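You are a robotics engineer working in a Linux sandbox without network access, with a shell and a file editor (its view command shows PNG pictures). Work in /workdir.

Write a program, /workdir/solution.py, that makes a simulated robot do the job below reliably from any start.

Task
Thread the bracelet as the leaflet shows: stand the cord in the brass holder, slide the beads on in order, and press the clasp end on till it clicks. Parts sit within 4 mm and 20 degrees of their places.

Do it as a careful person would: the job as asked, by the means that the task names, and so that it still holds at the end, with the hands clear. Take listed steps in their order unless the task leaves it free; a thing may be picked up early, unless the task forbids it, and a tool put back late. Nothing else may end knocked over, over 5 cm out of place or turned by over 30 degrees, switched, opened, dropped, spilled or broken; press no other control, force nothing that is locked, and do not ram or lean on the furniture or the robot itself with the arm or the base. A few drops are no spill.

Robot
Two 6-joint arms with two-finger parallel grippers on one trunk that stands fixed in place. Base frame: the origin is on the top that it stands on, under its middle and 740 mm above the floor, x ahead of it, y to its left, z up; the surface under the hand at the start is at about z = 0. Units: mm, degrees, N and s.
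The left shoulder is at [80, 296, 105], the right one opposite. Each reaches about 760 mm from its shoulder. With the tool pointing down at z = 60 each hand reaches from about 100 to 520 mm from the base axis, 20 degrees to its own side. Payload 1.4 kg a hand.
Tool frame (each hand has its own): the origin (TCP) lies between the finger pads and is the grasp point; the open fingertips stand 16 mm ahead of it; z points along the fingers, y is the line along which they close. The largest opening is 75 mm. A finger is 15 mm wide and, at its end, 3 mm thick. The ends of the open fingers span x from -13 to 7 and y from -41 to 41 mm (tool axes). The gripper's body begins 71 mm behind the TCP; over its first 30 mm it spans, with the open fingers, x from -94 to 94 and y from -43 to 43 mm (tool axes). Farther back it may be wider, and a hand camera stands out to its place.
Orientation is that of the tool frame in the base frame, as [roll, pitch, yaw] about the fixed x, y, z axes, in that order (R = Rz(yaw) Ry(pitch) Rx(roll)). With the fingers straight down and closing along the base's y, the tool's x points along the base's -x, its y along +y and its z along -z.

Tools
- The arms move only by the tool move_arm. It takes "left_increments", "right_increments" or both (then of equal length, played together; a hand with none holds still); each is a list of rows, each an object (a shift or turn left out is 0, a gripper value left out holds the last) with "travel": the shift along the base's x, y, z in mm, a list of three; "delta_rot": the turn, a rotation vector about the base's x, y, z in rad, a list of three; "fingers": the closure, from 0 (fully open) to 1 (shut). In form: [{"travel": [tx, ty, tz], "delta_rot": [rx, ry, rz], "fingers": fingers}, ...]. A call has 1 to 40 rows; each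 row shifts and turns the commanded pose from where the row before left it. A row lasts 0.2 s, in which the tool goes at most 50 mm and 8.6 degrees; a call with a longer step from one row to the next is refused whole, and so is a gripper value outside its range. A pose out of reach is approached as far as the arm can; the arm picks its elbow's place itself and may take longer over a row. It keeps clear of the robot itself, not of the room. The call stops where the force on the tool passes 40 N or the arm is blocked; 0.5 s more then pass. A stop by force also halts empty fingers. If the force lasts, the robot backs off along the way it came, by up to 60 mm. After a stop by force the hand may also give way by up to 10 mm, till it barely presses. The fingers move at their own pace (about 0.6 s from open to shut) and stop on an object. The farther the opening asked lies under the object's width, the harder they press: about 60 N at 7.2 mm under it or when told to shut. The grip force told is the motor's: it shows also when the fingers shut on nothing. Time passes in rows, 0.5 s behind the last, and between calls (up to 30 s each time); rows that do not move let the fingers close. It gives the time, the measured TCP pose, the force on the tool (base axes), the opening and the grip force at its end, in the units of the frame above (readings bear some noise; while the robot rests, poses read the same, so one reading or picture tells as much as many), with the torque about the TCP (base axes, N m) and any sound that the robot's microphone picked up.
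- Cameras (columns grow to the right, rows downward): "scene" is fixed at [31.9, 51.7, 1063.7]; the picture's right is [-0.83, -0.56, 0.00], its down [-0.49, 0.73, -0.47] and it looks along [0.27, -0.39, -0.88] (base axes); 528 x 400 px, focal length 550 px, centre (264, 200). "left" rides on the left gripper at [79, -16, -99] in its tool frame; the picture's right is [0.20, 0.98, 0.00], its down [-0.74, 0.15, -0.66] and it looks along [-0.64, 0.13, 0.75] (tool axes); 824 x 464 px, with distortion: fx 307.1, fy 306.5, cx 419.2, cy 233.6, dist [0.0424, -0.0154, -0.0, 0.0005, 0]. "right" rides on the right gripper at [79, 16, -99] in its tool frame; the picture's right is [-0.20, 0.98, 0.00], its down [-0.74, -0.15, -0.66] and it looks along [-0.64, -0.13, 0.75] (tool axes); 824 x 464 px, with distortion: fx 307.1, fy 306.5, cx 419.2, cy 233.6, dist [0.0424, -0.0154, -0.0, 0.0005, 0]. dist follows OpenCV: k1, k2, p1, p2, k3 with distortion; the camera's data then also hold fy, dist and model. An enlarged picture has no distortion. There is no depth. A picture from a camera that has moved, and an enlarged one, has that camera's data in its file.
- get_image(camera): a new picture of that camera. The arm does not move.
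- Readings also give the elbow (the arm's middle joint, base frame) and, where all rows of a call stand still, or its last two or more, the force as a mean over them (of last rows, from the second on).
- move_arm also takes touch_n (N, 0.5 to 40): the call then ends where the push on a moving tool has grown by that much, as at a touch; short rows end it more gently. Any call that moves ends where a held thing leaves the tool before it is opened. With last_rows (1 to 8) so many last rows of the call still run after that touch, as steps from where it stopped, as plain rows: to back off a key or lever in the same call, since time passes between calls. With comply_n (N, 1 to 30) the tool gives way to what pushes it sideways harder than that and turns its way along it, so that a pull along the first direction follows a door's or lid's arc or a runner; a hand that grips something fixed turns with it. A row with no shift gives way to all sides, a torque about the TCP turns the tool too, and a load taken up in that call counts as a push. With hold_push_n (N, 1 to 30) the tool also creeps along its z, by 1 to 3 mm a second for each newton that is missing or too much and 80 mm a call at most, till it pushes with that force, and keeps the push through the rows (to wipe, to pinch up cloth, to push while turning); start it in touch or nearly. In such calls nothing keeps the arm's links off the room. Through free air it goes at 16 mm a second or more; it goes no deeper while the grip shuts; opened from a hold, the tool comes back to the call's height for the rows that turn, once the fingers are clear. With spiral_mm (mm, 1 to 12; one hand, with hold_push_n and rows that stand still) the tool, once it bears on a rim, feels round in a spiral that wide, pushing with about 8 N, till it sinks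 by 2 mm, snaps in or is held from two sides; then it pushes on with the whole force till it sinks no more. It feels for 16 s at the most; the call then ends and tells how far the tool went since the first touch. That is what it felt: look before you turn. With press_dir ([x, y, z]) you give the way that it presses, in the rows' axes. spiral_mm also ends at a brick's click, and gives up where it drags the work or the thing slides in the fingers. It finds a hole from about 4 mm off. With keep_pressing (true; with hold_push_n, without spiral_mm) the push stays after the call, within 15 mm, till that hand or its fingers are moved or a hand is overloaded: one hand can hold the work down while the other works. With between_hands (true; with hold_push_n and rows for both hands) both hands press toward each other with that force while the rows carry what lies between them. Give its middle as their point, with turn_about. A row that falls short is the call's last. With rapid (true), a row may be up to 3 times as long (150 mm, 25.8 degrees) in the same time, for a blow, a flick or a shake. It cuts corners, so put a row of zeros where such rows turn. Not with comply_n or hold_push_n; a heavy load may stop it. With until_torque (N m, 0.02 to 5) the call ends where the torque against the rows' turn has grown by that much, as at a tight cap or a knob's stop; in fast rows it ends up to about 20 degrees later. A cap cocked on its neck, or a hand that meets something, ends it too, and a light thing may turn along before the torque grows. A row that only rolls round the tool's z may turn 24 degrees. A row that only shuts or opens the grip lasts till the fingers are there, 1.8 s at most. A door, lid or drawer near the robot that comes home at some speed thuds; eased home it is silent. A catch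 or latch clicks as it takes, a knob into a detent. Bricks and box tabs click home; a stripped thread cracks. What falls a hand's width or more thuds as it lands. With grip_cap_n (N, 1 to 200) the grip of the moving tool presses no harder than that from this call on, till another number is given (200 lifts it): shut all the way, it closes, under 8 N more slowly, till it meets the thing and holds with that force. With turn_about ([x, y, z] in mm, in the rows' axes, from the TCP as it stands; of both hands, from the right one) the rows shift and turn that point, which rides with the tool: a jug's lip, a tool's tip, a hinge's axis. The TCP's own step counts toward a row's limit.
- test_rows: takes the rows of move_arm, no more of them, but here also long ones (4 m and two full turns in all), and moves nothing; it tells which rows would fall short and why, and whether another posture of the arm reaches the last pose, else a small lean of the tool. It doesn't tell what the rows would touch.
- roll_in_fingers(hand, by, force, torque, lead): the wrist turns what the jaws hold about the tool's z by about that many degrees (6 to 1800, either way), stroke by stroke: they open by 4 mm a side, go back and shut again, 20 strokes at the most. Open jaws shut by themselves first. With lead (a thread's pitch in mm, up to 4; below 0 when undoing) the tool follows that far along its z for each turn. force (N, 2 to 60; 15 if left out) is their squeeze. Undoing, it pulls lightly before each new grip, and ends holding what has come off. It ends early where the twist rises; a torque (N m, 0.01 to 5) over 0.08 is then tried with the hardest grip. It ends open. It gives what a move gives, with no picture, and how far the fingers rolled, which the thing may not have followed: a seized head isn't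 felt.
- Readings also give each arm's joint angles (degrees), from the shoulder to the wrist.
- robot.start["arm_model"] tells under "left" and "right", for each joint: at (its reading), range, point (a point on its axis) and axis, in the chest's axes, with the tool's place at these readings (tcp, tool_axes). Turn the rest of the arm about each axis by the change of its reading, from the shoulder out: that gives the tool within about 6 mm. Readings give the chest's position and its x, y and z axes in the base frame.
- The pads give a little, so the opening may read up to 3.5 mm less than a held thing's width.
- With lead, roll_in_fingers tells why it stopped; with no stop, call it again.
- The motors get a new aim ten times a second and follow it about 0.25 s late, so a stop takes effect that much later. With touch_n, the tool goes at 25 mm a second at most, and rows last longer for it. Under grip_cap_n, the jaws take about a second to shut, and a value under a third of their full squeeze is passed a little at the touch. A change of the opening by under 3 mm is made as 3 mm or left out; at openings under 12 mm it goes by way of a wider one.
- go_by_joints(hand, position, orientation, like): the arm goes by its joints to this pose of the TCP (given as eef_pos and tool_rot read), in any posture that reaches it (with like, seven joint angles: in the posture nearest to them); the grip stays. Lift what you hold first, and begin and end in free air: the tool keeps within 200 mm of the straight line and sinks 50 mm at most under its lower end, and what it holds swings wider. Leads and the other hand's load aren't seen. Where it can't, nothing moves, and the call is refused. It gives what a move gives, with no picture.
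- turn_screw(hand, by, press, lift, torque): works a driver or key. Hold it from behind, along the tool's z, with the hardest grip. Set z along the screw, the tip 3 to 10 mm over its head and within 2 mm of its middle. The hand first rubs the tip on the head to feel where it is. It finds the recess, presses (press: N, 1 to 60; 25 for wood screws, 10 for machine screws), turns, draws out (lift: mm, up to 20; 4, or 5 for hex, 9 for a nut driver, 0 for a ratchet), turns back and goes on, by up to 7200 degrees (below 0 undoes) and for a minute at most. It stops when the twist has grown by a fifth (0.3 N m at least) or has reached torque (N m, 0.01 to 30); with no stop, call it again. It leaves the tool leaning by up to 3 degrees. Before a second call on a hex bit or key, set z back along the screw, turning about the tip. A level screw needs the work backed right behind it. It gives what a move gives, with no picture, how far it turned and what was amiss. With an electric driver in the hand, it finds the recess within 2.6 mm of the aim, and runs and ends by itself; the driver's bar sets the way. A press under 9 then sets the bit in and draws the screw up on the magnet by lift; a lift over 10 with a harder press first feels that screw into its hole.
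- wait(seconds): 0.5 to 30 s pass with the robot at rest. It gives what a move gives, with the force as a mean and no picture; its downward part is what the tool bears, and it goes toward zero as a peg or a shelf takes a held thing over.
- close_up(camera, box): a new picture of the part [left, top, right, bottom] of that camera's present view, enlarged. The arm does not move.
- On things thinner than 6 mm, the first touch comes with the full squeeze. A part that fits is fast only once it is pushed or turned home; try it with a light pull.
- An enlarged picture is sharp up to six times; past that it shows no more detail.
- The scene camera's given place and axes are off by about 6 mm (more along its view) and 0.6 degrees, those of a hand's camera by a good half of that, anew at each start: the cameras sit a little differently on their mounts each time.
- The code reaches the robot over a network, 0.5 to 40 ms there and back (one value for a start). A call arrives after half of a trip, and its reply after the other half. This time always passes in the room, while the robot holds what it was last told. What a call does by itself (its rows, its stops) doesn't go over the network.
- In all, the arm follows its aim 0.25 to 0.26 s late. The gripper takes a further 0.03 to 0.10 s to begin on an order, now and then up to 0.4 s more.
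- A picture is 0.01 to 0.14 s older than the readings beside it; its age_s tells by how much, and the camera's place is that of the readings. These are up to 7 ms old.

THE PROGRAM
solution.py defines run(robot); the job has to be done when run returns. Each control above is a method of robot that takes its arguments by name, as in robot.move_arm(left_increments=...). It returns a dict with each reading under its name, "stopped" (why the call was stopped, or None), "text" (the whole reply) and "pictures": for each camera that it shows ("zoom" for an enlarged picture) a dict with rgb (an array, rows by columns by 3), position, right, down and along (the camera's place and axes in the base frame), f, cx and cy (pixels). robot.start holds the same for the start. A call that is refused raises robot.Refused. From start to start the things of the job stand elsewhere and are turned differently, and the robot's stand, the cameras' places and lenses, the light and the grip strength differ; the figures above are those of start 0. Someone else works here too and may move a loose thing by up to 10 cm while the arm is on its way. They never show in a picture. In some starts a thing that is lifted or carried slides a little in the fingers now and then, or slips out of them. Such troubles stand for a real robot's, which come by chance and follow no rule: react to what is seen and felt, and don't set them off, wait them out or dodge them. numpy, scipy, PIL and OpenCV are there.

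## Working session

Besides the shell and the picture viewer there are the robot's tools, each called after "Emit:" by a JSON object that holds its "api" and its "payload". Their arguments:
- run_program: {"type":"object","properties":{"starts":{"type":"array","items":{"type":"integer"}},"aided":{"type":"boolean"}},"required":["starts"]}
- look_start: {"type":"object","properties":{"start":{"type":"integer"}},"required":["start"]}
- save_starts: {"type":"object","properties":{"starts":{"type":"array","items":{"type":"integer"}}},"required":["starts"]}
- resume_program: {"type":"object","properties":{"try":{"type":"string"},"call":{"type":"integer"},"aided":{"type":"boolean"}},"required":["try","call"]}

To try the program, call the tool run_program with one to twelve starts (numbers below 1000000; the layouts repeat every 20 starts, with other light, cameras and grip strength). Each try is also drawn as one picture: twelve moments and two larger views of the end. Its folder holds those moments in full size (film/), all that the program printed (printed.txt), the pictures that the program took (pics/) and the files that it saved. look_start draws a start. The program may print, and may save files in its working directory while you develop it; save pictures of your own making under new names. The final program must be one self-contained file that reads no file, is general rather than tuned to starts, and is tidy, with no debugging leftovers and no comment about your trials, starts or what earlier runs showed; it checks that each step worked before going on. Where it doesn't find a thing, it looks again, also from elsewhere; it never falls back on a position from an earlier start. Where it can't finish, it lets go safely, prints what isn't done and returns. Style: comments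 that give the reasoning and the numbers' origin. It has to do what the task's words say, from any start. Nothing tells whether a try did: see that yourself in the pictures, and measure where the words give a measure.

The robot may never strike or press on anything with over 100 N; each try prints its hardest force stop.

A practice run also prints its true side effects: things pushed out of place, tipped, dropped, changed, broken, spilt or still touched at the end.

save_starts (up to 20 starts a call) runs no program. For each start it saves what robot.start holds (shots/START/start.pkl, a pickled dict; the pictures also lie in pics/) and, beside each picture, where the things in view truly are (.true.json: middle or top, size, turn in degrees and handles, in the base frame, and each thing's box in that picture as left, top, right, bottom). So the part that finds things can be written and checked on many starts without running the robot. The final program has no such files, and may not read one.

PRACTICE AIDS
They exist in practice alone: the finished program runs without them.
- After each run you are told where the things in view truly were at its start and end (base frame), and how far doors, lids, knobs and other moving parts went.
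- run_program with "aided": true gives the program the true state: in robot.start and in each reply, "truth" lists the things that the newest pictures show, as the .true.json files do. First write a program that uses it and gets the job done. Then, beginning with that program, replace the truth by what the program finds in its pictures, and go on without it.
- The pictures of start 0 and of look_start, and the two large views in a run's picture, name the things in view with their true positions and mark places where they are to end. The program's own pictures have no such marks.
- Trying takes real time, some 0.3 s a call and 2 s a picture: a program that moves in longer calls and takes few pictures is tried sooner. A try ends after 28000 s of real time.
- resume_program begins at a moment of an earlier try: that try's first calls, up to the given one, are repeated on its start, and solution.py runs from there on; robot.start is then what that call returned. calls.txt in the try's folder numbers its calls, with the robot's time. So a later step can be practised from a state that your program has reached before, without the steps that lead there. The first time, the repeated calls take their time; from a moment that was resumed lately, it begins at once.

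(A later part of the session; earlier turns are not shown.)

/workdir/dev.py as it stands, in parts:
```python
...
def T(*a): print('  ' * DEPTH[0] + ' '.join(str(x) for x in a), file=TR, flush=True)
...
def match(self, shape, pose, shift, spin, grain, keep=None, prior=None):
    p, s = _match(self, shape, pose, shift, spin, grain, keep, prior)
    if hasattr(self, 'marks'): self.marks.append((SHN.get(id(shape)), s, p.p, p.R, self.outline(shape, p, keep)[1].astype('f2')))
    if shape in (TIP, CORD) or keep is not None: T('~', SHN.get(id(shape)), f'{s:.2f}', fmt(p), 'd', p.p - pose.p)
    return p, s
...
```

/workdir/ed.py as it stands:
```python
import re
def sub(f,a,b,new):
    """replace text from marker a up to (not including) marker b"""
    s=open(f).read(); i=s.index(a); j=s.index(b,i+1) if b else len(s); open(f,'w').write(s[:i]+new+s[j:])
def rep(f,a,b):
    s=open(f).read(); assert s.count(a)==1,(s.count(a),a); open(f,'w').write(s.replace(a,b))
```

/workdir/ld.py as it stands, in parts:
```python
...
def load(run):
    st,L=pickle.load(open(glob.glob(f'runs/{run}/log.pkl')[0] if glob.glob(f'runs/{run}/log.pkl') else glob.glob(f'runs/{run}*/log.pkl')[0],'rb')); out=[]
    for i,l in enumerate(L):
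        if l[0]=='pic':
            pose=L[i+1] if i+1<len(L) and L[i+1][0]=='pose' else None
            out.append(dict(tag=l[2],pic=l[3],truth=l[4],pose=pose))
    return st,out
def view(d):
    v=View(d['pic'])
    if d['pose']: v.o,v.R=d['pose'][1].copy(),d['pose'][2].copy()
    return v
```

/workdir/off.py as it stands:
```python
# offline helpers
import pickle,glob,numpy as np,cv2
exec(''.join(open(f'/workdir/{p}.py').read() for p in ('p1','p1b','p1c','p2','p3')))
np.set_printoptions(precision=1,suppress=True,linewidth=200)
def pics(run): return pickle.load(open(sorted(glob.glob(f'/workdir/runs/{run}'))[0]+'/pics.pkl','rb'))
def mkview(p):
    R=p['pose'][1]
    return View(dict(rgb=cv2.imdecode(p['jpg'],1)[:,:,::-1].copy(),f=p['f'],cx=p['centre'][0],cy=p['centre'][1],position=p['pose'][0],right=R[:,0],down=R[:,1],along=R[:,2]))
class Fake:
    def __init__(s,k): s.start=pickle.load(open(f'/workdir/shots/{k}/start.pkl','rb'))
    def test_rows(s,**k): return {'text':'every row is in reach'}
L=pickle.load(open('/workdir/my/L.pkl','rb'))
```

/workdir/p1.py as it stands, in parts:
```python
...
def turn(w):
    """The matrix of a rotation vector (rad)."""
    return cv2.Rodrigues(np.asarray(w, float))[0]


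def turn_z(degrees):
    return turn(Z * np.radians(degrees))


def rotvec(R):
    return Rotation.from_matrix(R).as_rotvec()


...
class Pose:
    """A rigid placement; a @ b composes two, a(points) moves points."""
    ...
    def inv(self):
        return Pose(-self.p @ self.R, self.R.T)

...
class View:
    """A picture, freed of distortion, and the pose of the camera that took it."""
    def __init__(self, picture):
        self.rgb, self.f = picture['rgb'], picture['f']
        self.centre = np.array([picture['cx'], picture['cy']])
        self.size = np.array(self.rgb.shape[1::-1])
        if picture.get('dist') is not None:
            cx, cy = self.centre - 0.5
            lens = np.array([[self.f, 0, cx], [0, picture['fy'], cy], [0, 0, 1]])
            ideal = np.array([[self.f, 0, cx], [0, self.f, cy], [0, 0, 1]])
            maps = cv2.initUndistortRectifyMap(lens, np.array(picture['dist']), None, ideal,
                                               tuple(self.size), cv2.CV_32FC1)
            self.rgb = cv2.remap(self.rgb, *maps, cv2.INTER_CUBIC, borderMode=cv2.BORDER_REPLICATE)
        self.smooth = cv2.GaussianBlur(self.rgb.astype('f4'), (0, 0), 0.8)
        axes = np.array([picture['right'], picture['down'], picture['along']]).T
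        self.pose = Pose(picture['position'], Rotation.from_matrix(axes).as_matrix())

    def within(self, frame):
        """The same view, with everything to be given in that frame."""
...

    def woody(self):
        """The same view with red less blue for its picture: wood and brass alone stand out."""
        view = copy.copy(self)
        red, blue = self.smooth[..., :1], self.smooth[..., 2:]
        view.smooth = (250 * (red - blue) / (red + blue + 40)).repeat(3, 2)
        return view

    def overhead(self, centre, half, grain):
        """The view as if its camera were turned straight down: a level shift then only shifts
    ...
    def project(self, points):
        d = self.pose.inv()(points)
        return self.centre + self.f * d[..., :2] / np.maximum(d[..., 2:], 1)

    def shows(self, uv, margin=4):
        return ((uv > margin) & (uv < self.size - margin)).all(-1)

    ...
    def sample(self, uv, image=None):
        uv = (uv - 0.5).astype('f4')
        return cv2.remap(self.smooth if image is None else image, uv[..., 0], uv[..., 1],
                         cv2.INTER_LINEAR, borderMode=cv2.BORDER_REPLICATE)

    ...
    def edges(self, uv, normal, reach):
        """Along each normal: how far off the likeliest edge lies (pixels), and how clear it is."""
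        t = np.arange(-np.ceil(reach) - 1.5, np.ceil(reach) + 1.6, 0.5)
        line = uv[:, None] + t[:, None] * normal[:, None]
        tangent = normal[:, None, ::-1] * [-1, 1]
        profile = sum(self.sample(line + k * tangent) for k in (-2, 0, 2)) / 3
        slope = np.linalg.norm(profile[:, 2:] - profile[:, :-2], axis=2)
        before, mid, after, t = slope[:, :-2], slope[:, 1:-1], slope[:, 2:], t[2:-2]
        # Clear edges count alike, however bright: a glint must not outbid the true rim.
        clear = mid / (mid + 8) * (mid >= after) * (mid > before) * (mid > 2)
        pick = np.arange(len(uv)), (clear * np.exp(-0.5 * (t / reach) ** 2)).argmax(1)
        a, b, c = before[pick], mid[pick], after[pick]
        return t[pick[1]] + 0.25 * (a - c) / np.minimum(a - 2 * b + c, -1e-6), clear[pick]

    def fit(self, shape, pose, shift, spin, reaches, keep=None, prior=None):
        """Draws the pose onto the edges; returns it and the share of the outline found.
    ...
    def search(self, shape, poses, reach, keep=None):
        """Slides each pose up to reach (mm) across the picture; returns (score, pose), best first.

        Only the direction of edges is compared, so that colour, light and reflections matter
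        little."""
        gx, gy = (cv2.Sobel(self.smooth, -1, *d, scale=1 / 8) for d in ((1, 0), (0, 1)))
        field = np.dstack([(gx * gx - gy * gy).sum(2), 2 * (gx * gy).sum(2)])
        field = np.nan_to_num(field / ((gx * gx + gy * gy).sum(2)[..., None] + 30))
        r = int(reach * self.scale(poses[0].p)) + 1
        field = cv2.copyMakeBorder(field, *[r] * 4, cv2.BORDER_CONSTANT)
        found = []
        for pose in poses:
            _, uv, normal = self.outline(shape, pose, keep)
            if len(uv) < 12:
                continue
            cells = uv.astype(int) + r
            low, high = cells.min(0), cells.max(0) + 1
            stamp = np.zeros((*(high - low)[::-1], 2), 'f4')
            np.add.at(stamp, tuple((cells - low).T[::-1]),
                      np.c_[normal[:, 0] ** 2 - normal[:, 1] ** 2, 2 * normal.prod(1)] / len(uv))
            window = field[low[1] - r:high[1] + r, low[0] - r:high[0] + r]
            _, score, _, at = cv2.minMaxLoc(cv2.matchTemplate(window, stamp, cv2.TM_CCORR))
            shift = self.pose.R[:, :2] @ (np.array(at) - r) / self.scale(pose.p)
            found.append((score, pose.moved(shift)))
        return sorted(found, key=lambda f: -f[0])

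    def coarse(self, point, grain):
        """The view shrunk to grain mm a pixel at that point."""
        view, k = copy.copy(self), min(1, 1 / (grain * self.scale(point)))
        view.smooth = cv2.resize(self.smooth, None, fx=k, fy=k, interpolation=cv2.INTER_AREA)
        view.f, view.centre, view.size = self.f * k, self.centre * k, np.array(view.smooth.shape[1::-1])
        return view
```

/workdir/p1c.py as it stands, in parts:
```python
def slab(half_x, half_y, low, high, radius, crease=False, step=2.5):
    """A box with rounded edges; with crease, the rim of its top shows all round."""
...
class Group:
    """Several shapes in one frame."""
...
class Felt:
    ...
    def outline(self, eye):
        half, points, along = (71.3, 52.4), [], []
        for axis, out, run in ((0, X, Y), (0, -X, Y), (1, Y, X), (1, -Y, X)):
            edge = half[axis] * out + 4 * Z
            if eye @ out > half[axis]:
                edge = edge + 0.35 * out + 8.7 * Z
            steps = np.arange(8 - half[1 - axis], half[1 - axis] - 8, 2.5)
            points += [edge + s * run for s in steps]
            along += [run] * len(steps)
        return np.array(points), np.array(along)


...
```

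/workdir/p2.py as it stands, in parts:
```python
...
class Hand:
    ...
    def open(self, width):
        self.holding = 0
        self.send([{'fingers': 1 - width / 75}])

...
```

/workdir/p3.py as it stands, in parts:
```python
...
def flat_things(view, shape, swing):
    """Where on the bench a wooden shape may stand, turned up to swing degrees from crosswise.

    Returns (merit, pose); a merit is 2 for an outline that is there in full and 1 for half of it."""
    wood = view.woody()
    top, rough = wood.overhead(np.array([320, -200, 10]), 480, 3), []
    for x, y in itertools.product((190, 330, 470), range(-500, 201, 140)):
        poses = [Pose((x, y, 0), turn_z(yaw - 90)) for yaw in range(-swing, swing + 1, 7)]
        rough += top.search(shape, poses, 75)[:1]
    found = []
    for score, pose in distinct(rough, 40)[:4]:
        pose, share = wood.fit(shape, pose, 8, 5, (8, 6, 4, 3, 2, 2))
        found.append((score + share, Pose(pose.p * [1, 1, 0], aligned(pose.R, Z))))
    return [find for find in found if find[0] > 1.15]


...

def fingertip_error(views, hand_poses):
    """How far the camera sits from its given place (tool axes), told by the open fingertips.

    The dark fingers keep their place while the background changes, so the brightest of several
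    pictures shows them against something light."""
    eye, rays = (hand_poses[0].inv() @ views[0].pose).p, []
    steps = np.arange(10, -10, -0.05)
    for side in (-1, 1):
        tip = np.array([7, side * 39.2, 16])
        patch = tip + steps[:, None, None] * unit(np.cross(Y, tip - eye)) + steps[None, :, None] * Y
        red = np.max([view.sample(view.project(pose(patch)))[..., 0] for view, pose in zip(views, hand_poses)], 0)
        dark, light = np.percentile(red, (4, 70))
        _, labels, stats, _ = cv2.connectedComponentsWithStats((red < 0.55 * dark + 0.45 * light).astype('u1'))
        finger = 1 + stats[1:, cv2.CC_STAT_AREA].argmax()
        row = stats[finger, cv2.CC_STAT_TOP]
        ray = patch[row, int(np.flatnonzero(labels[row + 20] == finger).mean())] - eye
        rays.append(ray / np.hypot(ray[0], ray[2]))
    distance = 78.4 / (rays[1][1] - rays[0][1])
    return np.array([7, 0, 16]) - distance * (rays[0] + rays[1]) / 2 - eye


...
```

View /workdir/my/a.png

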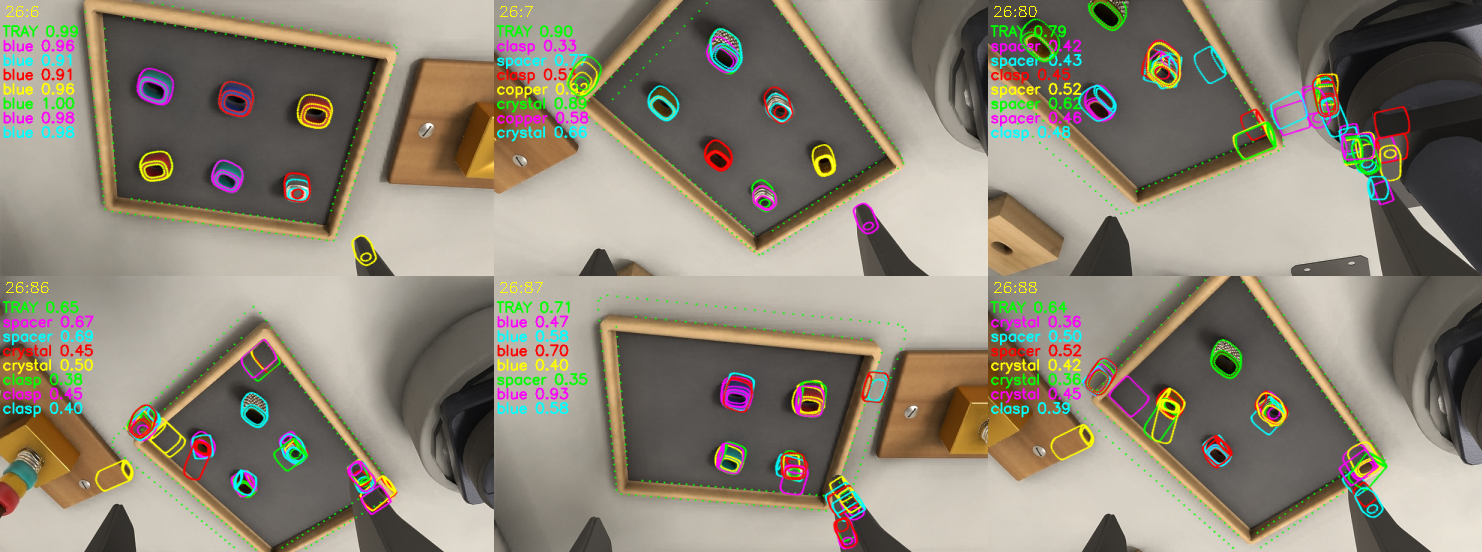

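```bash
cd /workdir && cat > t29.py <<'E'
from off import *
import collections
for d in sorted(glob.glob('runs/02[1467]*')):
    P=pickle.load(open(d+'/pics.pkl','rb')); s=[]
    for i,p in enumerate(P):
        for m in p['marks']:
            if m[0]=='TRAY': s.append((m[1],i,len(m[4])))
    print(d[5:],len(s),' '.join(f'{a:.2f}@{i}/{n}' for a,i,n in sorted(s) if a<0.86))
E
python t29.py; grep -h '~frame' runs/02[17]_start[2-5][0-57-9]/trace.txt | sed 's/.*\[//; s/\]//' | python -c "
import sys,numpy as np
a=np.loadtxt(sys.stdin); print(np.percentile(a,[0,1,50,99,100],axis=0).round(1))"
```

```text
021_start21 18 0.69@96/376 0.70@92/351 0.74@47/398 0.74@54/398 0.84@58/399
021_start32 15 0.68@23/341 0.72@20/400 0.86@91/255
021_start36 15 0.71@55/398 0.72@6/399 0.77@7/383 0.79@38/217
021_start39 14 0.81@59/398
024_start13 29 0.60@55/398 0.74@58/291 0.82@22/278 0.84@72/277 0.84@17/325 0.85@39/389 0.85@70/264 0.86@64/383 0.86@7/385
024_start3 51 0.62@114/239 0.63@29/398 0.65@42/398 0.70@79/398 0.70@67/398 0.72@71/398 0.72@75/398 0.73@33/398
024_start7 31 0.79@84/399
026_start10 20 0.77@8/322 0.83@37/255 0.85@39/242 0.85@20/246
026_start13 22 0.58@18/398 0.69@36/398 0.79@8/302 0.85@25/205 0.85@24/392 0.86@35/382 0.86@17/387
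026_start25 14 
026_start3 19 
026_start31 20 0.85@28/257
026_start7 19 0.83@12/399
027_start26 33 0.53@97/379 0.54@82/398 0.59@89/398 0.59@93/398 0.64@32/360 0.64@95/369 0.64@88/365 0.65@86/364 0.67@96/398 0.71@87/398 0.79@80/236 0.80@81/209 0.83@73/271
027_start29 16 0.55@53/362 0.67@46/318 0.71@6/349
027_start34 17 0.13@112/125 0.59@78/399 0.61@53/399 0.64@85/398 0.68@34/375 0.70@106/338 0.75@37/283 0.83@99/261
027_start40 12 
027_start41 12 0.70@45/398 0.71@52/399
027_start44 12 0.76@61/398
027_start55 16 
027_start59 12 0.83@67/398
[[-4.4 -5.9 -0.1 -4.3]
 [-3.2 -4.7 -0.1 -3.8]
 [ 0.  -0.8  0.   1.4]
 [ 2.4  1.7  0.1  9.1]
 [ 2.7  5.2  0.1 11.7]]
```

```bash
cd /workdir && cat > trays.py <<'E'
from off import *
import sys,time,multiprocessing as mp
S=[]
for d in sorted(glob.glob('runs/02[1467]*')+glob.glob('runs/0[3-9]*')):
    if not glob.glob(d+'/pics.pkl'): continue
    P=pickle.load(open(d+'/pics.pkl','rb'))
    for m in re.finditer(r'level_on\(v(\d+),(TRAY),<\[([^\]]*)\] y(-?\d+)',open(d+'/trace.txt').read()):
        p=dict(P[int(m[1])]); 
        if 'mount' not in p: continue
        q=Pose(*p['hand'])@Pose(*p['mount']); p['pose']=(q.p,q.R); p['guess']=Pose(np.array(m[3].split(),float),turn_z(float(m[4]))); p['id']=f"{d[5:8]}_{d.split('start')[1]}:{m[1]}"
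        p['old']=[x[1] for x in p['marks'] if x[0]=='TRAY']; S.append(p)
E
cat > t30.py <<'E'
from trays import *
if len(sys.argv)>1: exec(open(sys.argv[1]).read())
_m=View.match; LAST=[]
def mm(self,*a,**k):
    r=_m(self,*a,**k); LAST.append(r[1]); return r
View.match=mm
def one(p):
    v=mkview(p); LAST.clear(); r=locate(v,TRAY,p['guess'],45,8)
    if r is None: return p['id'],max(LAST+[0]),None
    q=Pose(*p['hand']); up=turn(np.cross(r.R[:,2],Z)); return p['id'],max(LAST),np.r_[np.degrees(rotvec(up))[:2],-(q.p+up@(r.p-q.p))[2]]
t=time.time()
with mp.Pool(2) as pool: R=pool.map(one,S)
sh=np.array([r[1] for r in R if r[2] is not None]); print(len(R),'ok',len(sh),'share<.75',(sh<.75).sum(),'<.85',(sh<.85).sum(),'<.9',(sh<.9).sum(),f'{time.time()-t:.0f}s')
print(' '.join(f'{i} {s:.2f}{c};' for i,s,c in R if c is not None and s<.8))
print('none',' '.join(f'{i} {s:.2f};' for i,s,c in R if c is None and s>0))
pickle.dump(R,open('my/t30.pkl','wb'))
E
cat > pa1.py <<'E'
def locate(view, shape, guess, reach, swing):
    wood, fits = view.woody(), []
    for rise in (0, -10, 10)[:3 if swing else 1]:
        poses = [Pose(guess.p + rise * Z, turn_z(yaw) @ guess.R) for yaw in range(-swing, swing + 1, 4)]
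        top = wood.overhead(guess.p + (10 + rise) * Z, 110 + reach, 2 if swing else 0.7)
        fits += [wood.match(shape, pose, *((10, 5) if swing else (3, 0.4)), 1) for score, pose in top.search(shape, poses, reach)[:1] if score > 0.25]
    for pose, share in sorted(fits, key=lambda fit: -fit[1])[:1]:
        in_view = view.shows(view.project(pose(shape.outline(pose.inv()(view.pose.p))[0]))).mean()
        if share > 0.6 and in_view > (0.55 if swing else 0.15) and pose.R[2, 2] > 0.985:
            return pose if shape is TRAY else view.fit(shape, pose, 2.5, 2 if swing else 0.4, (3, 2, 2))[0]
    return None
E
cat > pa2.py <<'E'
class Felt:
    def outline(self, eye):
        half, points, along = (71.3, 52.4), [], []
        for axis, out in ((0, X), (0, -X), (1, Y), (1, -Y)):
            edge, run = half[axis] * out + 4 * Z, np.cross(Z, out) * SG
            if eye @ out > half[axis]:
                edge = edge + 0.35 * out + 8.7 * Z
            steps = np.arange(8 - half[1 - axis], half[1 - axis] - 8, 2.5)
            points += [edge + s * run for s in steps]
            along += [run] * len(steps)
        return np.array(points), np.array(along)
SG=1
TRAY = Group(slab(78, 59.1, 2, 13.9, 2.55), Felt())
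def edges(self, uv, normal, reach):
        t = np.arange(-np.ceil(reach) - 1.5, np.ceil(reach) + 1.6, 0.5)
        line = uv[:, None] + t[:, None] * normal[:, None]
        tangent = normal[:, None, ::-1] * [-1, 1]
        profile = sum(self.sample(line + k * tangent) for k in (-2, 0, 2)) / 3
        slope = np.linalg.norm(np.maximum(profile[:, 2:] - profile[:, :-2],0), axis=2)
        before, mid, after, t = slope[:, :-2], slope[:, 1:-1], slope[:, 2:], t[2:-2]
        clear = mid / (mid + 8) * (mid >= after) * (mid > before) * (mid > 2)
        pick = np.arange(len(uv)), (clear * np.exp(-0.5 * (t / reach) ** 2)).argmax(1)
        a, b, c = before[pick], mid[pick], after[pick]
        return t[pick[1]] + 0.25 * (a - c) / np.minimum(a - 2 * b + c, -1e-6), clear[pick]
View.edges=edges
E
python t30.py | cut -c1-900; python t30.py pa1.py| cut -c1-900; python t30.py pa2.py| cut -c1-900
```

```text
417 ok 339 share<.75 31 <.85 62 <.9 81 10s
021_21:47 0.74[ 0.8  0.7 -1.4]; 021_21:54 0.77[-1.6 -0.3 -4.4]; 021_21:58 0.80[ 2.  -1.5  7. ]; 021_21:92 0.69[-2.7 -3.9 -4.8]; 021_21:96 0.70[-2.4 -2.1 -2.3]; 021_32:20 0.74[ 0.2 -1.6  1.4]; 021_32:23 0.68[ 1.8  1.8 -4.3]; 021_36:6 0.72[-1.4  0.6 12.6]; 021_36:7 0.76[3.  0.9 6.7]; 021_36:55 0.69[-0.3  1.1  0.5]; 024_13:55 0.61[-5.5  3.6  4.7]; 024_13:58 0.72[-0.5 -4.4 -4.1]; 024_3:33 0.67[2.2 1.4 3.2]; 024_3:67 0.69[-0.1 -1.8  1.3]; 024_3:71 0.67[-0.  -0.4  0.9]; 024_3:75 0.67[-0.2 -1.2  1.1]; 024_3:79 0.66[ 0.  -1.1  0.7]; 024_3:114 0.62[-1.3 -5.8 -7.6]; 026_10:8 0.71[2.3 0.9 3.7]; 026_10:20 0.78[-1.2 -0.2 -0.3]; 026_13:8 0.78[-1.5 -0.9 -1.4]; 026_13:36 0.67[-3.7  1.1  4.6]; 027_26:32 0.64[ 0.8 -2.3 -5.7]; 027_26:80 0.80[  4.6  -5.5 -12.7]; 027_26:86 0.66[-2.3  3.   9.7]; 027_26:87 0.71[ 2.1 -1.  -1. ]; 027_26:88 0.65[-1.8  1.7 -0.2]; 027_26:89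 0.61[ 2.4 -3.3 -0.1]; 027_26:95 0.65[ 0.3
none 021_21:59 1.00; 021_21:115 1.00; 021_21:116 1.00; 021_32:34 0.99; 021_32:35 0.98; 021_36:38 0.77; 024_13:21 0.96; 024_13:34 1.00; 024_13:40 1.00; 024_13:43 0.90; 024_13:44 1.00; 024_13:50 0.97; 024_13:54 0.99; 024_3:29 0.56; 024_3:42 0.56; 024_3:56 0.98; 024_3:91 1.00; 024_3:93 0.97; 024_3:105 1.00; 024_3:120 1.00; 024_3:129 1.00; 024_7:29 1.00; 024_7:41 0.99; 024_7:43 1.00; 026_10:24 0.98; 026_10:28 0.98; 026_10:35 0.99; 026_10:42 0.99; 026_10:44 0.97; 026_10:46 1.00; 026_10:50 0.85; 026_10:54 0.98; 026_10:57 0.95; 026_10:61 0.97; 026_13:18 0.59; 026_13:25 0.84; 026_25:35 1.00; 026_25:37 1.00; 026_25:39 1.00; 026_3:24 0.98; 026_31:42 1.00; 026_31:44 1.00; 026_31:46 1.00; 026_31:49 1.00; 026_31:51 1.00; 026_31:53 1.00; 026_31:56 0.99; 026_31:58 1.00; 026_31:60 0.96; 026_7:51 0.97; 026_7:53 0.97; 026_7:55 0.99; 026_7:65 0.99; 026_7:67 1.00; 026_7:69 0.99; 027_26:24 1.00; 027_26:25 1.
417 ok 345 share<.75 14 <.85 34 <.9 47 27s
021_21:92 0.80[-0.2 -2.5 -8.5]; 021_21:96 0.77[ 0.5 -0.9 -7.8]; 021_32:20 0.74[ 0.2 -1.6  1.4]; 024_3:33 0.67[2.2 1.4 3.2]; 024_3:67 0.69[-0.1 -1.8  1.3]; 024_3:71 0.73[-0.3  0.5 10.6]; 024_3:75 0.67[-0.2 -1.2  1.1]; 024_3:79 0.69[-0.4 -0.2 10.8]; 024_3:114 0.62[ -0.3  -1.2 -12.3]; 026_13:8 0.78[-1.5 -0.9 -1.4]; 027_26:32 0.72[  2.4  -1.  -13.8]; 027_26:80 0.80[  4.5  -5.7 -13.1]; 027_26:82 0.61[-0.7  0.6  9.4]; 027_26:86 0.69[-3.4  2.2 10. ]; 027_26:89 0.61[ 2.4 -3.3 -0.1]; 027_26:95 0.66[-0.1 -1.3  0.5]; 027_29:53 0.62[-0.7 -1.7 -2.5]; 027_34:106 0.80[ 0.7  0.2 -7.3]; 027_41:52 0.71[-2.4 -0.1 -4.7];
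none 021_21:59 1.00; 021_21:66 1.00; 021_21:115 1.00; 021_21:116 1.00; 021_32:34 0.99; 021_32:35 0.99; 024_13:21 0.96; 024_13:34 1.00; 024_13:40 1.00; 024_13:43 1.00; 024_13:44 1.00; 024_13:50 0.98; 024_13:54 0.99; 024_3:29 0.56; 024_3:42 0.56; 024_3:56 0.98; 024_3:91 1.00; 024_3:93 0.98; 024_3:105 1.00; 024_3:129 1.00; 024_7:29 1.00; 024_7:41 0.99; 024_7:43 1.00; 026_10:24 0.98; 026_10:28 0.98; 026_10:35 0.99; 026_10:42 0.99; 026_10:44 0.99; 026_10:46 1.00; 026_10:50 0.98; 026_10:54 0.98; 026_10:57 0.96; 026_10:59 0.99; 026_10:61 0.97; 026_13:25 0.92; 026_25:37 1.00; 026_3:24 0.98; 026_31:44 1.00; 026_31:49 1.00; 026_31:51 1.00; 026_31:53 1.00; 026_31:56 0.99; 026_31:58 1.00; 026_31:60 0.96; 026_7:51 0.97; 026_7:53 0.97; 026_7:55 0.99; 026_7:65 1.00; 026_7:67 1.00; 026_7:69 1.00; 027_26:24 1.00; 027_26:37 1.00; 027_26:77 1.00; 027_26:81 0.82; 027_26:93 0.60; 027_26:98 0.97; 027_29:49 1.
417 ok 338 share<.75 9 <.85 31 <.9 50 12s
021_21:54 0.77[ 1.7  0.5 -2.3]; 021_21:58 0.73[3.  0.1 3.7]; 021_36:6 0.76[-1.3  2.4 -4.5]; 024_13:41 0.78[-1.8 -0.2 -1.6]; 024_13:58 0.70[ -1.5  -0.8 -11.5]; 024_13:72 0.79[-0.1  0.6 -6.5]; 024_3:33 0.67[3.  2.6 5.3]; 024_3:67 0.77[-2.1  0.6  0.6]; 024_3:71 0.62[-2.3 -0.6  1.2]; 024_3:75 0.77[-2.4 -0.3  1.5]; 024_3:79 0.78[-2.4 -0.4  1.5]; 024_3:114 0.61[ 0.3 -4.8 -4.6]; 026_7:12 0.78[ 0.4  0.6 -1.3]; 027_26:80 0.64[ 8.6 -4.6 -3.8]; 027_26:87 0.68[ 2.1 -1.8 14.4]; 027_26:95 0.65[ 0.8 -6.3 14.6]; 027_34:37 0.63[-2.2 -1.7 -1.3]; 027_41:52 0.76[ 0.9  0.6 -2.2];
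none 021_21:59 1.00; 021_21:115 1.00; 021_21:116 1.00; 021_32:20 0.50; 021_32:34 0.90; 021_32:35 0.91; 024_13:21 0.96; 024_13:34 1.00; 024_13:40 1.00; 024_13:43 1.00; 024_13:44 1.00; 024_13:50 0.97; 024_13:54 0.99; 024_3:29 0.56; 024_3:42 0.55; 024_3:56 0.98; 024_3:91 1.00; 024_3:93 0.97; 024_3:105 1.00; 024_3:120 1.00; 024_3:129 1.00; 024_7:29 1.00; 024_7:41 0.99; 024_7:43 1.00; 026_10:8 0.57; 026_10:24 0.95; 026_10:28 0.99; 026_10:35 0.99; 026_10:42 0.99; 026_10:44 0.97; 026_10:46 1.00; 026_10:50 0.99; 026_10:54 0.97; 026_10:57 0.95; 026_10:59 0.89; 026_10:61 0.96; 026_13:25 0.76; 026_25:35 1.00; 026_25:37 1.00; 026_25:39 1.00; 026_3:24 0.98; 026_31:42 1.00; 026_31:44 1.00; 026_31:46 1.00; 026_31:49 1.00; 026_31:51 1.00; 026_31:53 1.00; 026_31:56 0.99; 026_31:58 1.00; 026_31:60 0.96; 026_7:51 0.98; 026_7:53 0.96; 026_7:55 0.99; 026_7:65 0.99; 026_7:67 1.00; 026_7:69 0.99; 027_26:24 1.0
```

```bash
cd /workdir && cat > t31.py <<'E'
from trays import *
if len(sys.argv)>2: exec(open(sys.argv[2]).read())
out=[]
for i in sys.argv[1].split():
    p=[p for p in S if p['id']==i][0]; v=mkview(p); w=v.woody(); r=locate(v,TRAY,p['guess'],45,8)
    im=np.clip(w.smooth*1.5+60,0,255).astype('u1'); im=(im//2+v.rgb//2).astype('u1')
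    for pose,c in ((p['guess'],(0,0,255)),(r,(255,0,0))):
        if pose is not None:
            for u in v.outline(TRAY,pose)[1]: cv2.circle(im,tuple(int(x) for x in u),1,c,-1)
    cv2.putText(im,i,(5,25),0,.8,(0,255,0),2); out.append(cv2.resize(im,(618,348),interpolation=cv2.INTER_AREA))
while len(out)%2: out.append(out[0]*0)
cv2.imwrite('my/a.png',np.vstack([np.hstack(out[i:i+2]) for i in range(0,len(out),2)])[:,:,::-1])
E
python t31.py '024_3:33 024_3:67 021_32:20 027_41:52 021_21:54 021_36:6'
```

```text
(no output)
```

View /workdir/my/a.png

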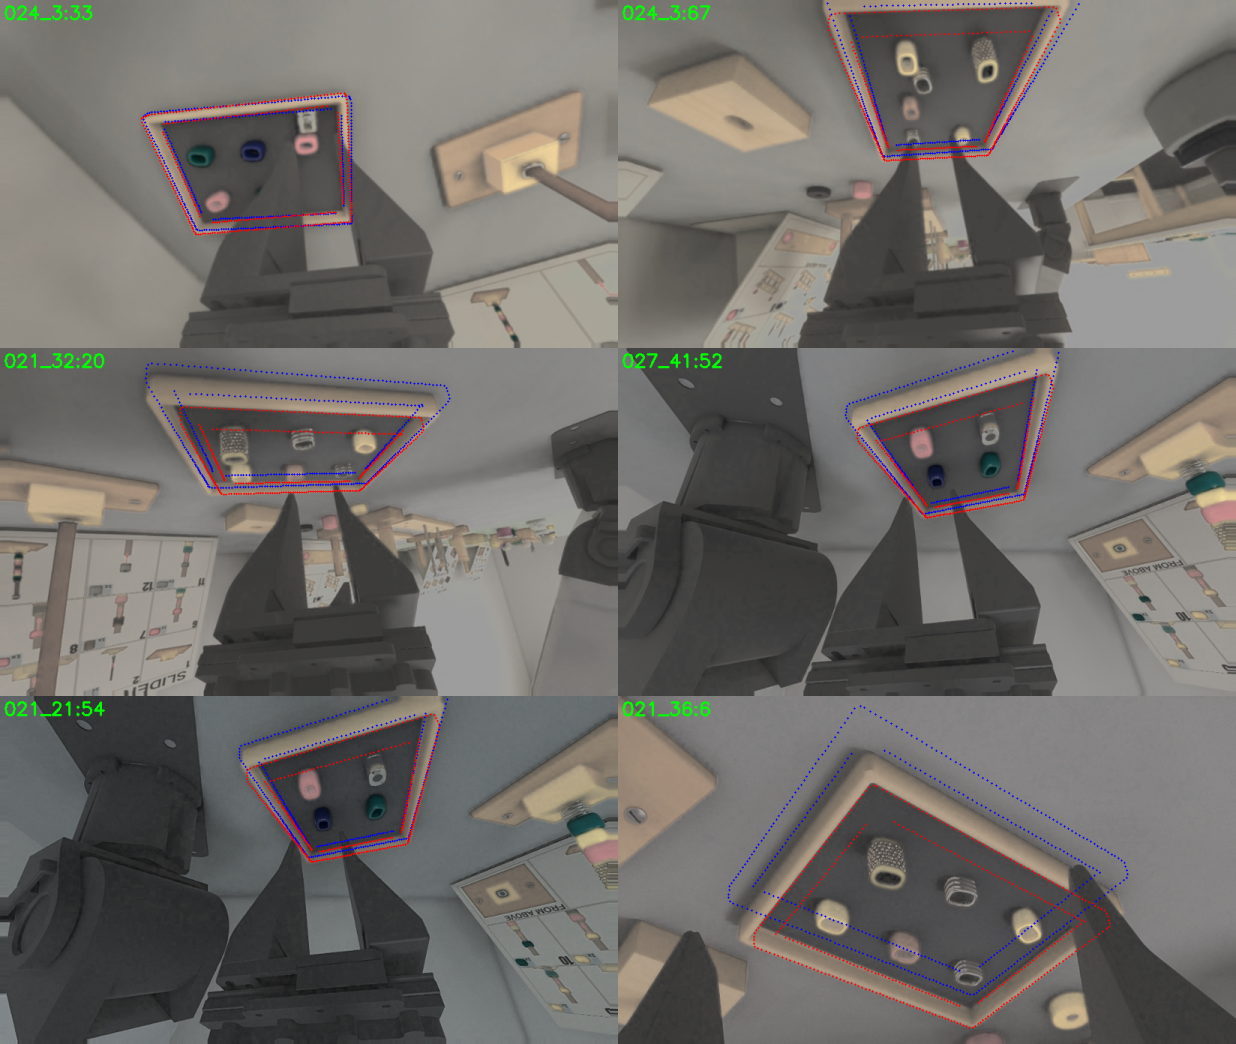

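```bash
cd /workdir && cp p1.py my/p1_v3.py && cp p1b.py my/p1b_v3.py && cp p1c.py my/p1c_v3.py && cp p2.py my/p2_v3.py && cp p3.py my/p3_v3.py && python - <<'E'
from ed import *
rep('p1.py','''        self.pose = Pose(picture['position'], Rotation.from_matrix(axes).as_matrix())
''','''        self.pose = Pose(picture['position'], Rotation.from_matrix(axes).as_matrix())
        self.signed = False  # whether an edge counts only if it is brighter on the shape's side
''')
rep('p1.py','''    def woody(self):
        """The same view with red less blue for its picture: wood and brass alone stand out."""
        view = copy.copy(self)
''','''    def woody(self, signed=False):
        """The same view with red less blue for its picture: wood and brass alone stand out."""
        view = copy.copy(self)
        view.signed = signed
''')
rep('p1.py','''        slope = np.linalg.norm(profile[:, 2:] - profile[:, :-2], axis=2)
''','''        slope = np.linalg.norm((profile[:, 2:] - profile[:, :-2]).clip(0 if self.signed else -np.inf), axis=2)
''')
rep('p1.py','''        gx, gy = (cv2.Sobel(self.smooth, -1, *d, scale=1 / 8) for d in ((1, 0), (0, 1)))
        field = np.dstack([(gx * gx - gy * gy).sum(2), 2 * (gx * gy).sum(2)])
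        field = np.nan_to_num(field / ((gx * gx + gy * gy).sum(2)[..., None] + 30))
''','''        def direction(x, y):
            # A doubled angle is the same for an edge and its reverse.
            return (x * np.hypot(x, y), y * np.hypot(x, y)) if self.signed else (x * x - y * y, 2 * x * y)

        gx, gy = (cv2.Sobel(self.smooth, -1, *d, scale=1 / 8) for d in ((1, 0), (0, 1)))
        field = np.dstack([part.sum(2) for part in direction(gx, gy)])
        field = np.nan_to_num(field / ((gx * gx + gy * gy).sum(2)[..., None] + 30))
''')
rep('p1.py','''            np.add.at(stamp, tuple((cells - low).T[::-1]),
                      np.c_[normal[:, 0] ** 2 - normal[:, 1] ** 2, 2 * normal.prod(1)] / len(uv))
''','''            np.add.at(stamp, tuple((cells - low).T[::-1]), np.transpose(direction(*normal.T)) / len(uv))
''')
rep('p1c.py','''        for axis, out, run in ((0, X, Y), (0, -X, Y), (1, Y, X), (1, -Y, X)):
            edge = half[axis] * out + 4 * Z
''','''        for axis, out in ((0, X), (0, -X), (1, Y), (1, -Y)):
            edge, run = half[axis] * out + 4 * Z, np.cross(Z, out)
''')
rep('p3.py','''    wood = view.woody()
    poses = [Pose(guess.p''','''    # A tray's inner and outer edges lie close together, and differ only in the side the wood is on.
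    wood = view.woody(signed=shape is TRAY)
    poses = [Pose(guess.p''')
E
sed -i "s/^print('none'.*/print('none',' '.join(f'{i} {s:.2f};' for i,s,c in R if c is None and 0<s<.8))/" t30.py
sed -i 's/wood, fits = view.woody(), \[\]/wood, fits = view.woody(True), []/' pa1.py
python t30.py | cut -c1-900; python t30.py pa1.py| cut -c1-900
```

```text
417 ok 339 share<.75 11 <.85 29 <.9 48 11s
021_32:20 0.77[-0.3  0.7 -3.8]; 024_13:41 0.77[-0.3  0.2 -4.7]; 024_13:55 0.61[-3.3  1.6  1.4]; 024_13:58 0.72[ 5.3  0.5 -2.3]; 024_13:72 0.79[-0.1 -0.1 -6.9]; 024_3:33 0.67[2.2 1.4 3.2]; 024_3:67 0.80[-1.9 -0.   0.4]; 024_3:71 0.75[-1.9 -0.9  1.1]; 024_3:75 0.77[-2.3 -0.9  1.1]; 024_3:79 0.79[-2.  -0.9  1. ]; 024_3:114 0.61[-1.1 -5.9 -7.4]; 026_13:18 0.64[-3.1  1.2  3. ]; 026_13:36 0.66[-3.5  1.3  5.3]; 026_25:28 0.74[-1.7  0.4  9.5]; 026_7:12 0.78[ 0.6  0.8 -0.5]; 027_26:86 0.74[-0.2 -0.8 16. ]; 027_26:95 0.75[ 2.7 -4.8  6.6]; 027_29:46 0.74[-3.2  1.7 -4.3]; 027_34:53 0.78[-2.9  0.8 -6.2];
none 024_3:29 0.56; 024_3:42 0.55; 026_10:8 0.49; 026_13:25 0.75; 026_31:42 0.21; 027_26:81 0.79; 027_26:82 0.41; 027_26:89 0.42; 027_26:93 0.49; 027_29:53 0.44; 027_34:34 0.57; 027_34:37 0.48;
417 ok 344 share<.75 5 <.85 18 <.9 37 27s
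021_32:20 0.79[-0.7  1.1 -3.5]; 024_3:33 0.68[2.  1.2 2.7]; 024_3:114 0.61[  0.3  -2.7 -11.4]; 026_7:12 0.78[ 0.6  0.8 -0.5]; 027_26:82 0.68[ 0.4 -4.9 15.7]; 027_26:89 0.73[ 4.3 -6.6 11.1]; 027_29:53 0.64[-0.9 -8.4 14.5];
none 024_3:29 0.56; 024_3:42 0.55; 027_26:93 0.49;
```

```bash
cd /workdir && cat > pa3.py <<'E'
import os
GR=eval(os.environ['GR'])
def locate(view, shape, guess, reach, swing):
    wood = view.woody(signed=shape is TRAY)
    poses = [Pose(guess.p, turn_z(yaw) @ guess.R) for yaw in range(-swing, swing + 1, 4)]
    for score, pose in wood.overhead(guess.p + 10 * Z, 110 + reach, 2 if swing else 0.7).search(shape, poses, reach)[:1]:
        pose = wood.coarse(pose.p, GR[0]).fit(shape, pose, 10, 5, GR[1])[0]
        pose, share = wood.match(shape, pose, *((10, 5) if swing else (3, 0.4)), 1)
        in_view = view.shows(view.project(pose(shape.outline(pose.inv()(view.pose.p))[0]))).mean()
        if score > 0.25 and share > 0.6 and in_view > (0.55 if swing else 0.15) and pose.R[2, 2] > 0.985:
            return pose
E
for g in '2,(8,8,6,4)' '1,(20,16,12,8)' '1.5,(16,16,12,12,8,6)'; do GR=$g python t30.py pa3.py | cut -c1-700; done
```

```text
417 ok 342 share<.75 3 <.85 21 <.9 41 14s
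021_32:20 0.79[-0.7  1.1 -3.4]; 024_13:58 0.60[ 4.7 -0.   5.1]; 024_3:33 0.62[2.4 1.5 3.5]; 024_3:71 0.78[-1.8  0.7  0.3]; 024_3:114 0.61[ 1.1 -7.6 -6.2]; 026_7:12 0.78[ 0.6  0.8 -0.5]; 027_26:89 0.76[ 4.3 -6.6 11. ]; 027_34:21 0.80[ 1.3  1.9 -0.7];
none 024_13:55 0.56; 024_3:29 0.55; 024_3:42 0.54; 026_10:8 0.39; 026_31:42 0.25; 027_26:93 0.61; 027_29:53 0.65; 027_34:34 0.57;
417 ok 342 share<.75 5 <.85 21 <.9 42 14s
021_32:20 0.78[-0.7  1.1 -3.4]; 024_13:55 0.64[-4.4  0.7 -1.6]; 024_3:33 0.64[2.5 1.6 3.6]; 024_3:71 0.78[-1.8  0.8  0.2]; 024_3:114 0.62[ 1.  -7.6 -6.3]; 026_7:12 0.79[ 0.6  0.8 -0.5]; 027_26:82 0.68[ 0.2 -5.  15.5]; 027_26:89 0.75[ 4.4 -6.6 11. ]; 027_34:21 0.80[ 1.3  1.9 -0.7];
none 024_13:58 0.51; 024_3:29 0.55; 024_3:42 0.55; 026_10:8 0.39; 026_31:42 0.21; 027_26:93 0.59; 027_29:53 0.60; 027_34:34 0.57;
417 ok 343 share<.75 3 <.85 22 <.9 43 15s
021_32:20 0.78[-0.7  1.1 -3.5]; 024_13:58 0.63[ 6.3 -0.3  4.3]; 024_3:33 0.64[2.4 1.5 3.5]; 024_3:71 0.79[-1.8  0.8  0.3]; 024_3:114 0.62[ 1.  -7.6 -6.3]; 026_7:12 0.79[ 0.6  0.8 -0.5]; 027_26:89 0.76[ 4.4 -6.6 11. ]; 027_34:21 0.80[ 1.3  1.9 -0.7]; 027_34:53 0.79[-2.9  0.8 -6.3];
none 024_3:29 0.55; 024_3:42 0.54; 026_10:8 0.39; 026_31:42 0.25; 027_26:93 0.59; 027_29:53 0.61; 027_34:37 0.60;
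```

```bash
cd /workdir && python - <<'E'
from ed import *
sub('p3.py','def locate(','def fingertip_error','''def locate(view, shape, guess, reach, swing):
    """The pose of a wooden shape within reach (mm) and swing (degrees) of the guess, or None.

    A part of the outline cannot tell how the shape is tilted; with no swing, only its place is sought."""
    # A tray's inner and outer edges lie 7 mm apart, and differ only in which side the wood is on.
    is_tray = shape is TRAY
    wood = view.woody(signed=is_tray)
    top = wood.overhead(guess.p + 10 * Z, 110 + reach, 2 if swing else 0.7)
    poses = [Pose(guess.p, turn_z(yaw) @ guess.R) for yaw in range(-swing, swing + 1, 4)]
    for score, pose in top.search(shape, poses, reach)[:1]:
        if is_tray:
            pose = wood.coarse(pose.p, 1.5).fit(shape, pose, 10, 5, (16, 16, 12, 12, 8, 6))[0]
        pose, share = wood.match(shape, pose, *((10, 5) if swing else (3, 0.4)), 1)
        in_view = view.shows(view.project(pose(shape.outline(pose.inv()(view.pose.p))[0]))).mean()
        if (score > 0.25 and share > (0.75 if is_tray else 0.6) and in_view > (0.55 if swing else 0.15)
                and pose.R[2, 2] > 0.985):
            # Grey edges are the sharper ones, except among a tray's many rims.
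            return pose if is_tray else view.fit(shape, pose, 2.5, 2 if swing else 0.4, (3, 2, 2))[0]
    return None


''')
E
python t30.py | cut -c1-600; python - <<'E'
import sys; sys.path.insert(0,'/workdir')
from off import *
for n in ('HOLDER','BLOCK'):
    s=[]
    for d in sorted(glob.glob('/workdir/runs/02[1467]*')):
        s+=[(round(m[1],2),d[-11:].replace('_start',':'),i) for i,p in enumerate(pickle.load(open(d+'/pics.pkl','rb'))) for m in p['marks'] if m[0]==n]
    print(n,len(s),[f'{a} {b}:{c}' for a,b,c in sorted(s)[:12]])
E
```

```text
417 ok 340 share<.75 0 <.85 19 <.9 40 16s
021_32:20 0.78[-0.7  1.1 -3.5]; 024_3:71 0.79[-1.8  0.8  0.3]; 026_7:12 0.79[ 0.6  0.8 -0.5]; 027_26:89 0.76[ 4.4 -6.6 11. ]; 027_34:21 0.80[ 1.3  1.9 -0.7]; 027_34:53 0.79[-2.9  0.8 -6.3];
none 024_13:58 0.63; 024_3:29 0.55; 024_3:33 0.64; 024_3:42 0.54; 024_3:114 0.62; 026_10:8 0.39; 026_31:42 0.25; 027_26:93 0.59; 027_29:53 0.61; 027_34:37 0.60;
HOLDER 68 ['0.8100000023841858 027:44:12', '0.8299999833106995 027:29:12', '0.8299999833106995 027:41:12', '0.8500000238418579 021:36:12', '0.8700000047683716 /024:7:12', '0.8700000047683716 021:39:12', '0.8799999952316284 021:21:12', '0.8799999952316284 021:32:13', '0.8799999952316284 027:34:12', '0.8799999952316284 027:44:16', '0.8899999856948853 021:32:16', '0.8899999856948853 027:34:17']
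BLOCK 60 ['0.6700000166893005 021:36:8', '0.949999988079071 021:21:10', '0.949999988079071 024:13:11', '0.949999988079071 027:44:10', '0.9599999785423279 /024:3:10', '0.9599999785423279 /024:7:11', '0.9599999785423279 021:21:11', '0.9599999785423279 021:32:11', '0.9599999785423279 021:32:12', '0.9599999785423279 021:36:10', '0.9599999785423279 021:39:8', '0.9599999785423279 021:39:11']
```

```bash
cd /workdir && cat > scans.py <<'E'
from off import *
import sys,time,collections,multiprocessing as mp
NAME={'ribbed':'spacer','teal':'teal','gold barrel':'gold','red ceramic':'red','crystal':'crystal','clasp':'clasp','blue ceramic':'blue','copper':'copper'}
S=[]
for d in sorted(glob.glob('runs/02[1467]*')):
    for i,p in enumerate(pickle.load(open(d+'/pics.pkl','rb'))):
        p['id']=f"{d[5:8]}_{d.split('start')[1]}:{i}"
        if p['id'].startswith('027_26') and 70<i<99: continue
        p['B']=[(k,np.array(t[1]),t[2],t[3]) for t in p.get('truth',[]) for n,k in NAME.items() if n in t[0] and t[1][2]<30]
        if len(p.get('spots',[]))>5 and p.get('truth'): S.append(p)
E
python - <<'E'
import sys; sys.path.insert(0,'/workdir')
import os; os.chdir('/workdir')
from scans import *
print(len(S),collections.Counter(p['id'].split(':')[0] for p in S))
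print(collections.Counter((k,t) for p in S for k,c,y,t in p['B']))
P=pickle.load(open('runs/026_start10/pics.pkl','rb')); print([(i,list(p)[-3:],len(p.get('spots',[])),len(p.get('truth',[]))) for i,p in enumerate(P)][40:46])
E
sed -n 1,60p exp.py
```

```text
197 Counter({'024_7': 51, '024_3': 46, '024_13': 33, '026_13': 15, '027_26': 9, '026_7': 8, '021_36': 5, '021_21': 3, '027_29': 3, '021_32': 2, '021_39': 2, '026_10': 2, '026_25': 2, '026_3': 2, '026_31': 2, '027_34': 2, '027_40': 2, '027_41': 2, '027_44': 2, '027_55': 2, '027_59': 2})
Counter({('gold', 0): 374, ('red', 0): 348, ('teal', 0): 347, ('spacer', 0): 336, ('crystal', 0): 161, ('clasp', 90): 86, ('clasp', 0): 53, ('clasp', 180): 49, ('crystal', 90): 33, ('spacer', 90): 25, ('blue', 0): 21, ('copper', 0): 17, ('gold', 90): 7, ('spacer', 180): 6})
[(40, ['mount', 'label', 'white'], 0, 16), (41, ['mount', 'label', 'white'], 0, 16), (42, ['mount', 'label', 'white'], 0, 16), (43, ['mount', 'label', 'white'], 0, 16), (44, ['mount', 'label', 'white'], 0, 16), (45, ['mount', 'label', 'white'], 0, 16)]
def run(robot):
    job = Job(robot); h = job.hand; job.take_stock(); rng = np.random.default_rng(int(abs(sum(robot.start['right_eef_pos']) * 10)))
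    NAMES = dict(spacer='ribbed', clasp='clasp', crystal='crystal', gold='gold barrel', red='red ceramic'); spots = []
    for i, kind in enumerate(['clasp', 'spacer', 'crystal', 'spacer', 'gold', 'red']):
        try: held = job.pick(kind)
        except GiveUp as e: continue
        for _ in range(30):
            az = rng.uniform(-25, 60); p = h.model.base + polar(az, rng.uniform(225, 300))
            if all(np.linalg.norm(p - q) > 55 for q in spots) and h.travel(Pose(p + rng.uniform(70, 130) * Z, axes_for(az + rng.uniform(-20, 20), upright_lean(held) + rng.uniform(2, 9)))): break
        spots.append(p); h.open(35); h.send([{}] * 4)
    h.open(75); things = {}
    for az in (-20, 20, 55):
        h.travel(h.lookout(az, 180, 8)); h.look()
        for t in robot.truth:
            for k, n in NAMES.items():
                if n in t[0] and t[1][2] < 30 and min(np.hypot(*(np.array(t[1]) - q)[:2]) for q in spots) < 110 and (k in ('clasp', 'crystal', 'spacer') or t[3] > 20) and not any(np.linalg.norm(np.subtract(t[1], o)) < 6 for o in things): things[tuple(t[1])] = k, t[2], t[3]
    for c, (kind, yaw, tilt) in things.items():
        c = np.array(c); az, d = bearing(c - h.model.base), np.hypot(*(c - h.model.base)[:2]); h.open(75)
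        for daz, r, z in ((-12, -10, 170), (14, -50, 170), (0, 0, 115)):
            if h.travel(h.lookout(az + daz, np.clip(d + r, 160, 280), 8, z)):
                v = h.look(c * [1, 1, 0], 170); job.level_near(v, c); PICS[-1].update(pose=(v.pose.p, v.pose.R), label=(kind, c, yaw, tilt, 'scan'), white=job.white)
                h.look(c, 55); PICS[-1].update(label=(kind, c, yaw, tilt, 'zoom'), white=job.white)
        h.open(26)
        for lean, head in ((37, az + rng.uniform(-50, 50)), (-30, az + rng.uniform(-50, 50))):
            if h.travel(bead_grip(kind, Pose(c), head, lean).moved(40 * Z)):
                h.look(c, 70); PICS[-1].update(label=(kind, c, yaw, tilt, f'near{lean}'), white=job.white)
    print([(k, t) for k, _, t in things.values()])
```

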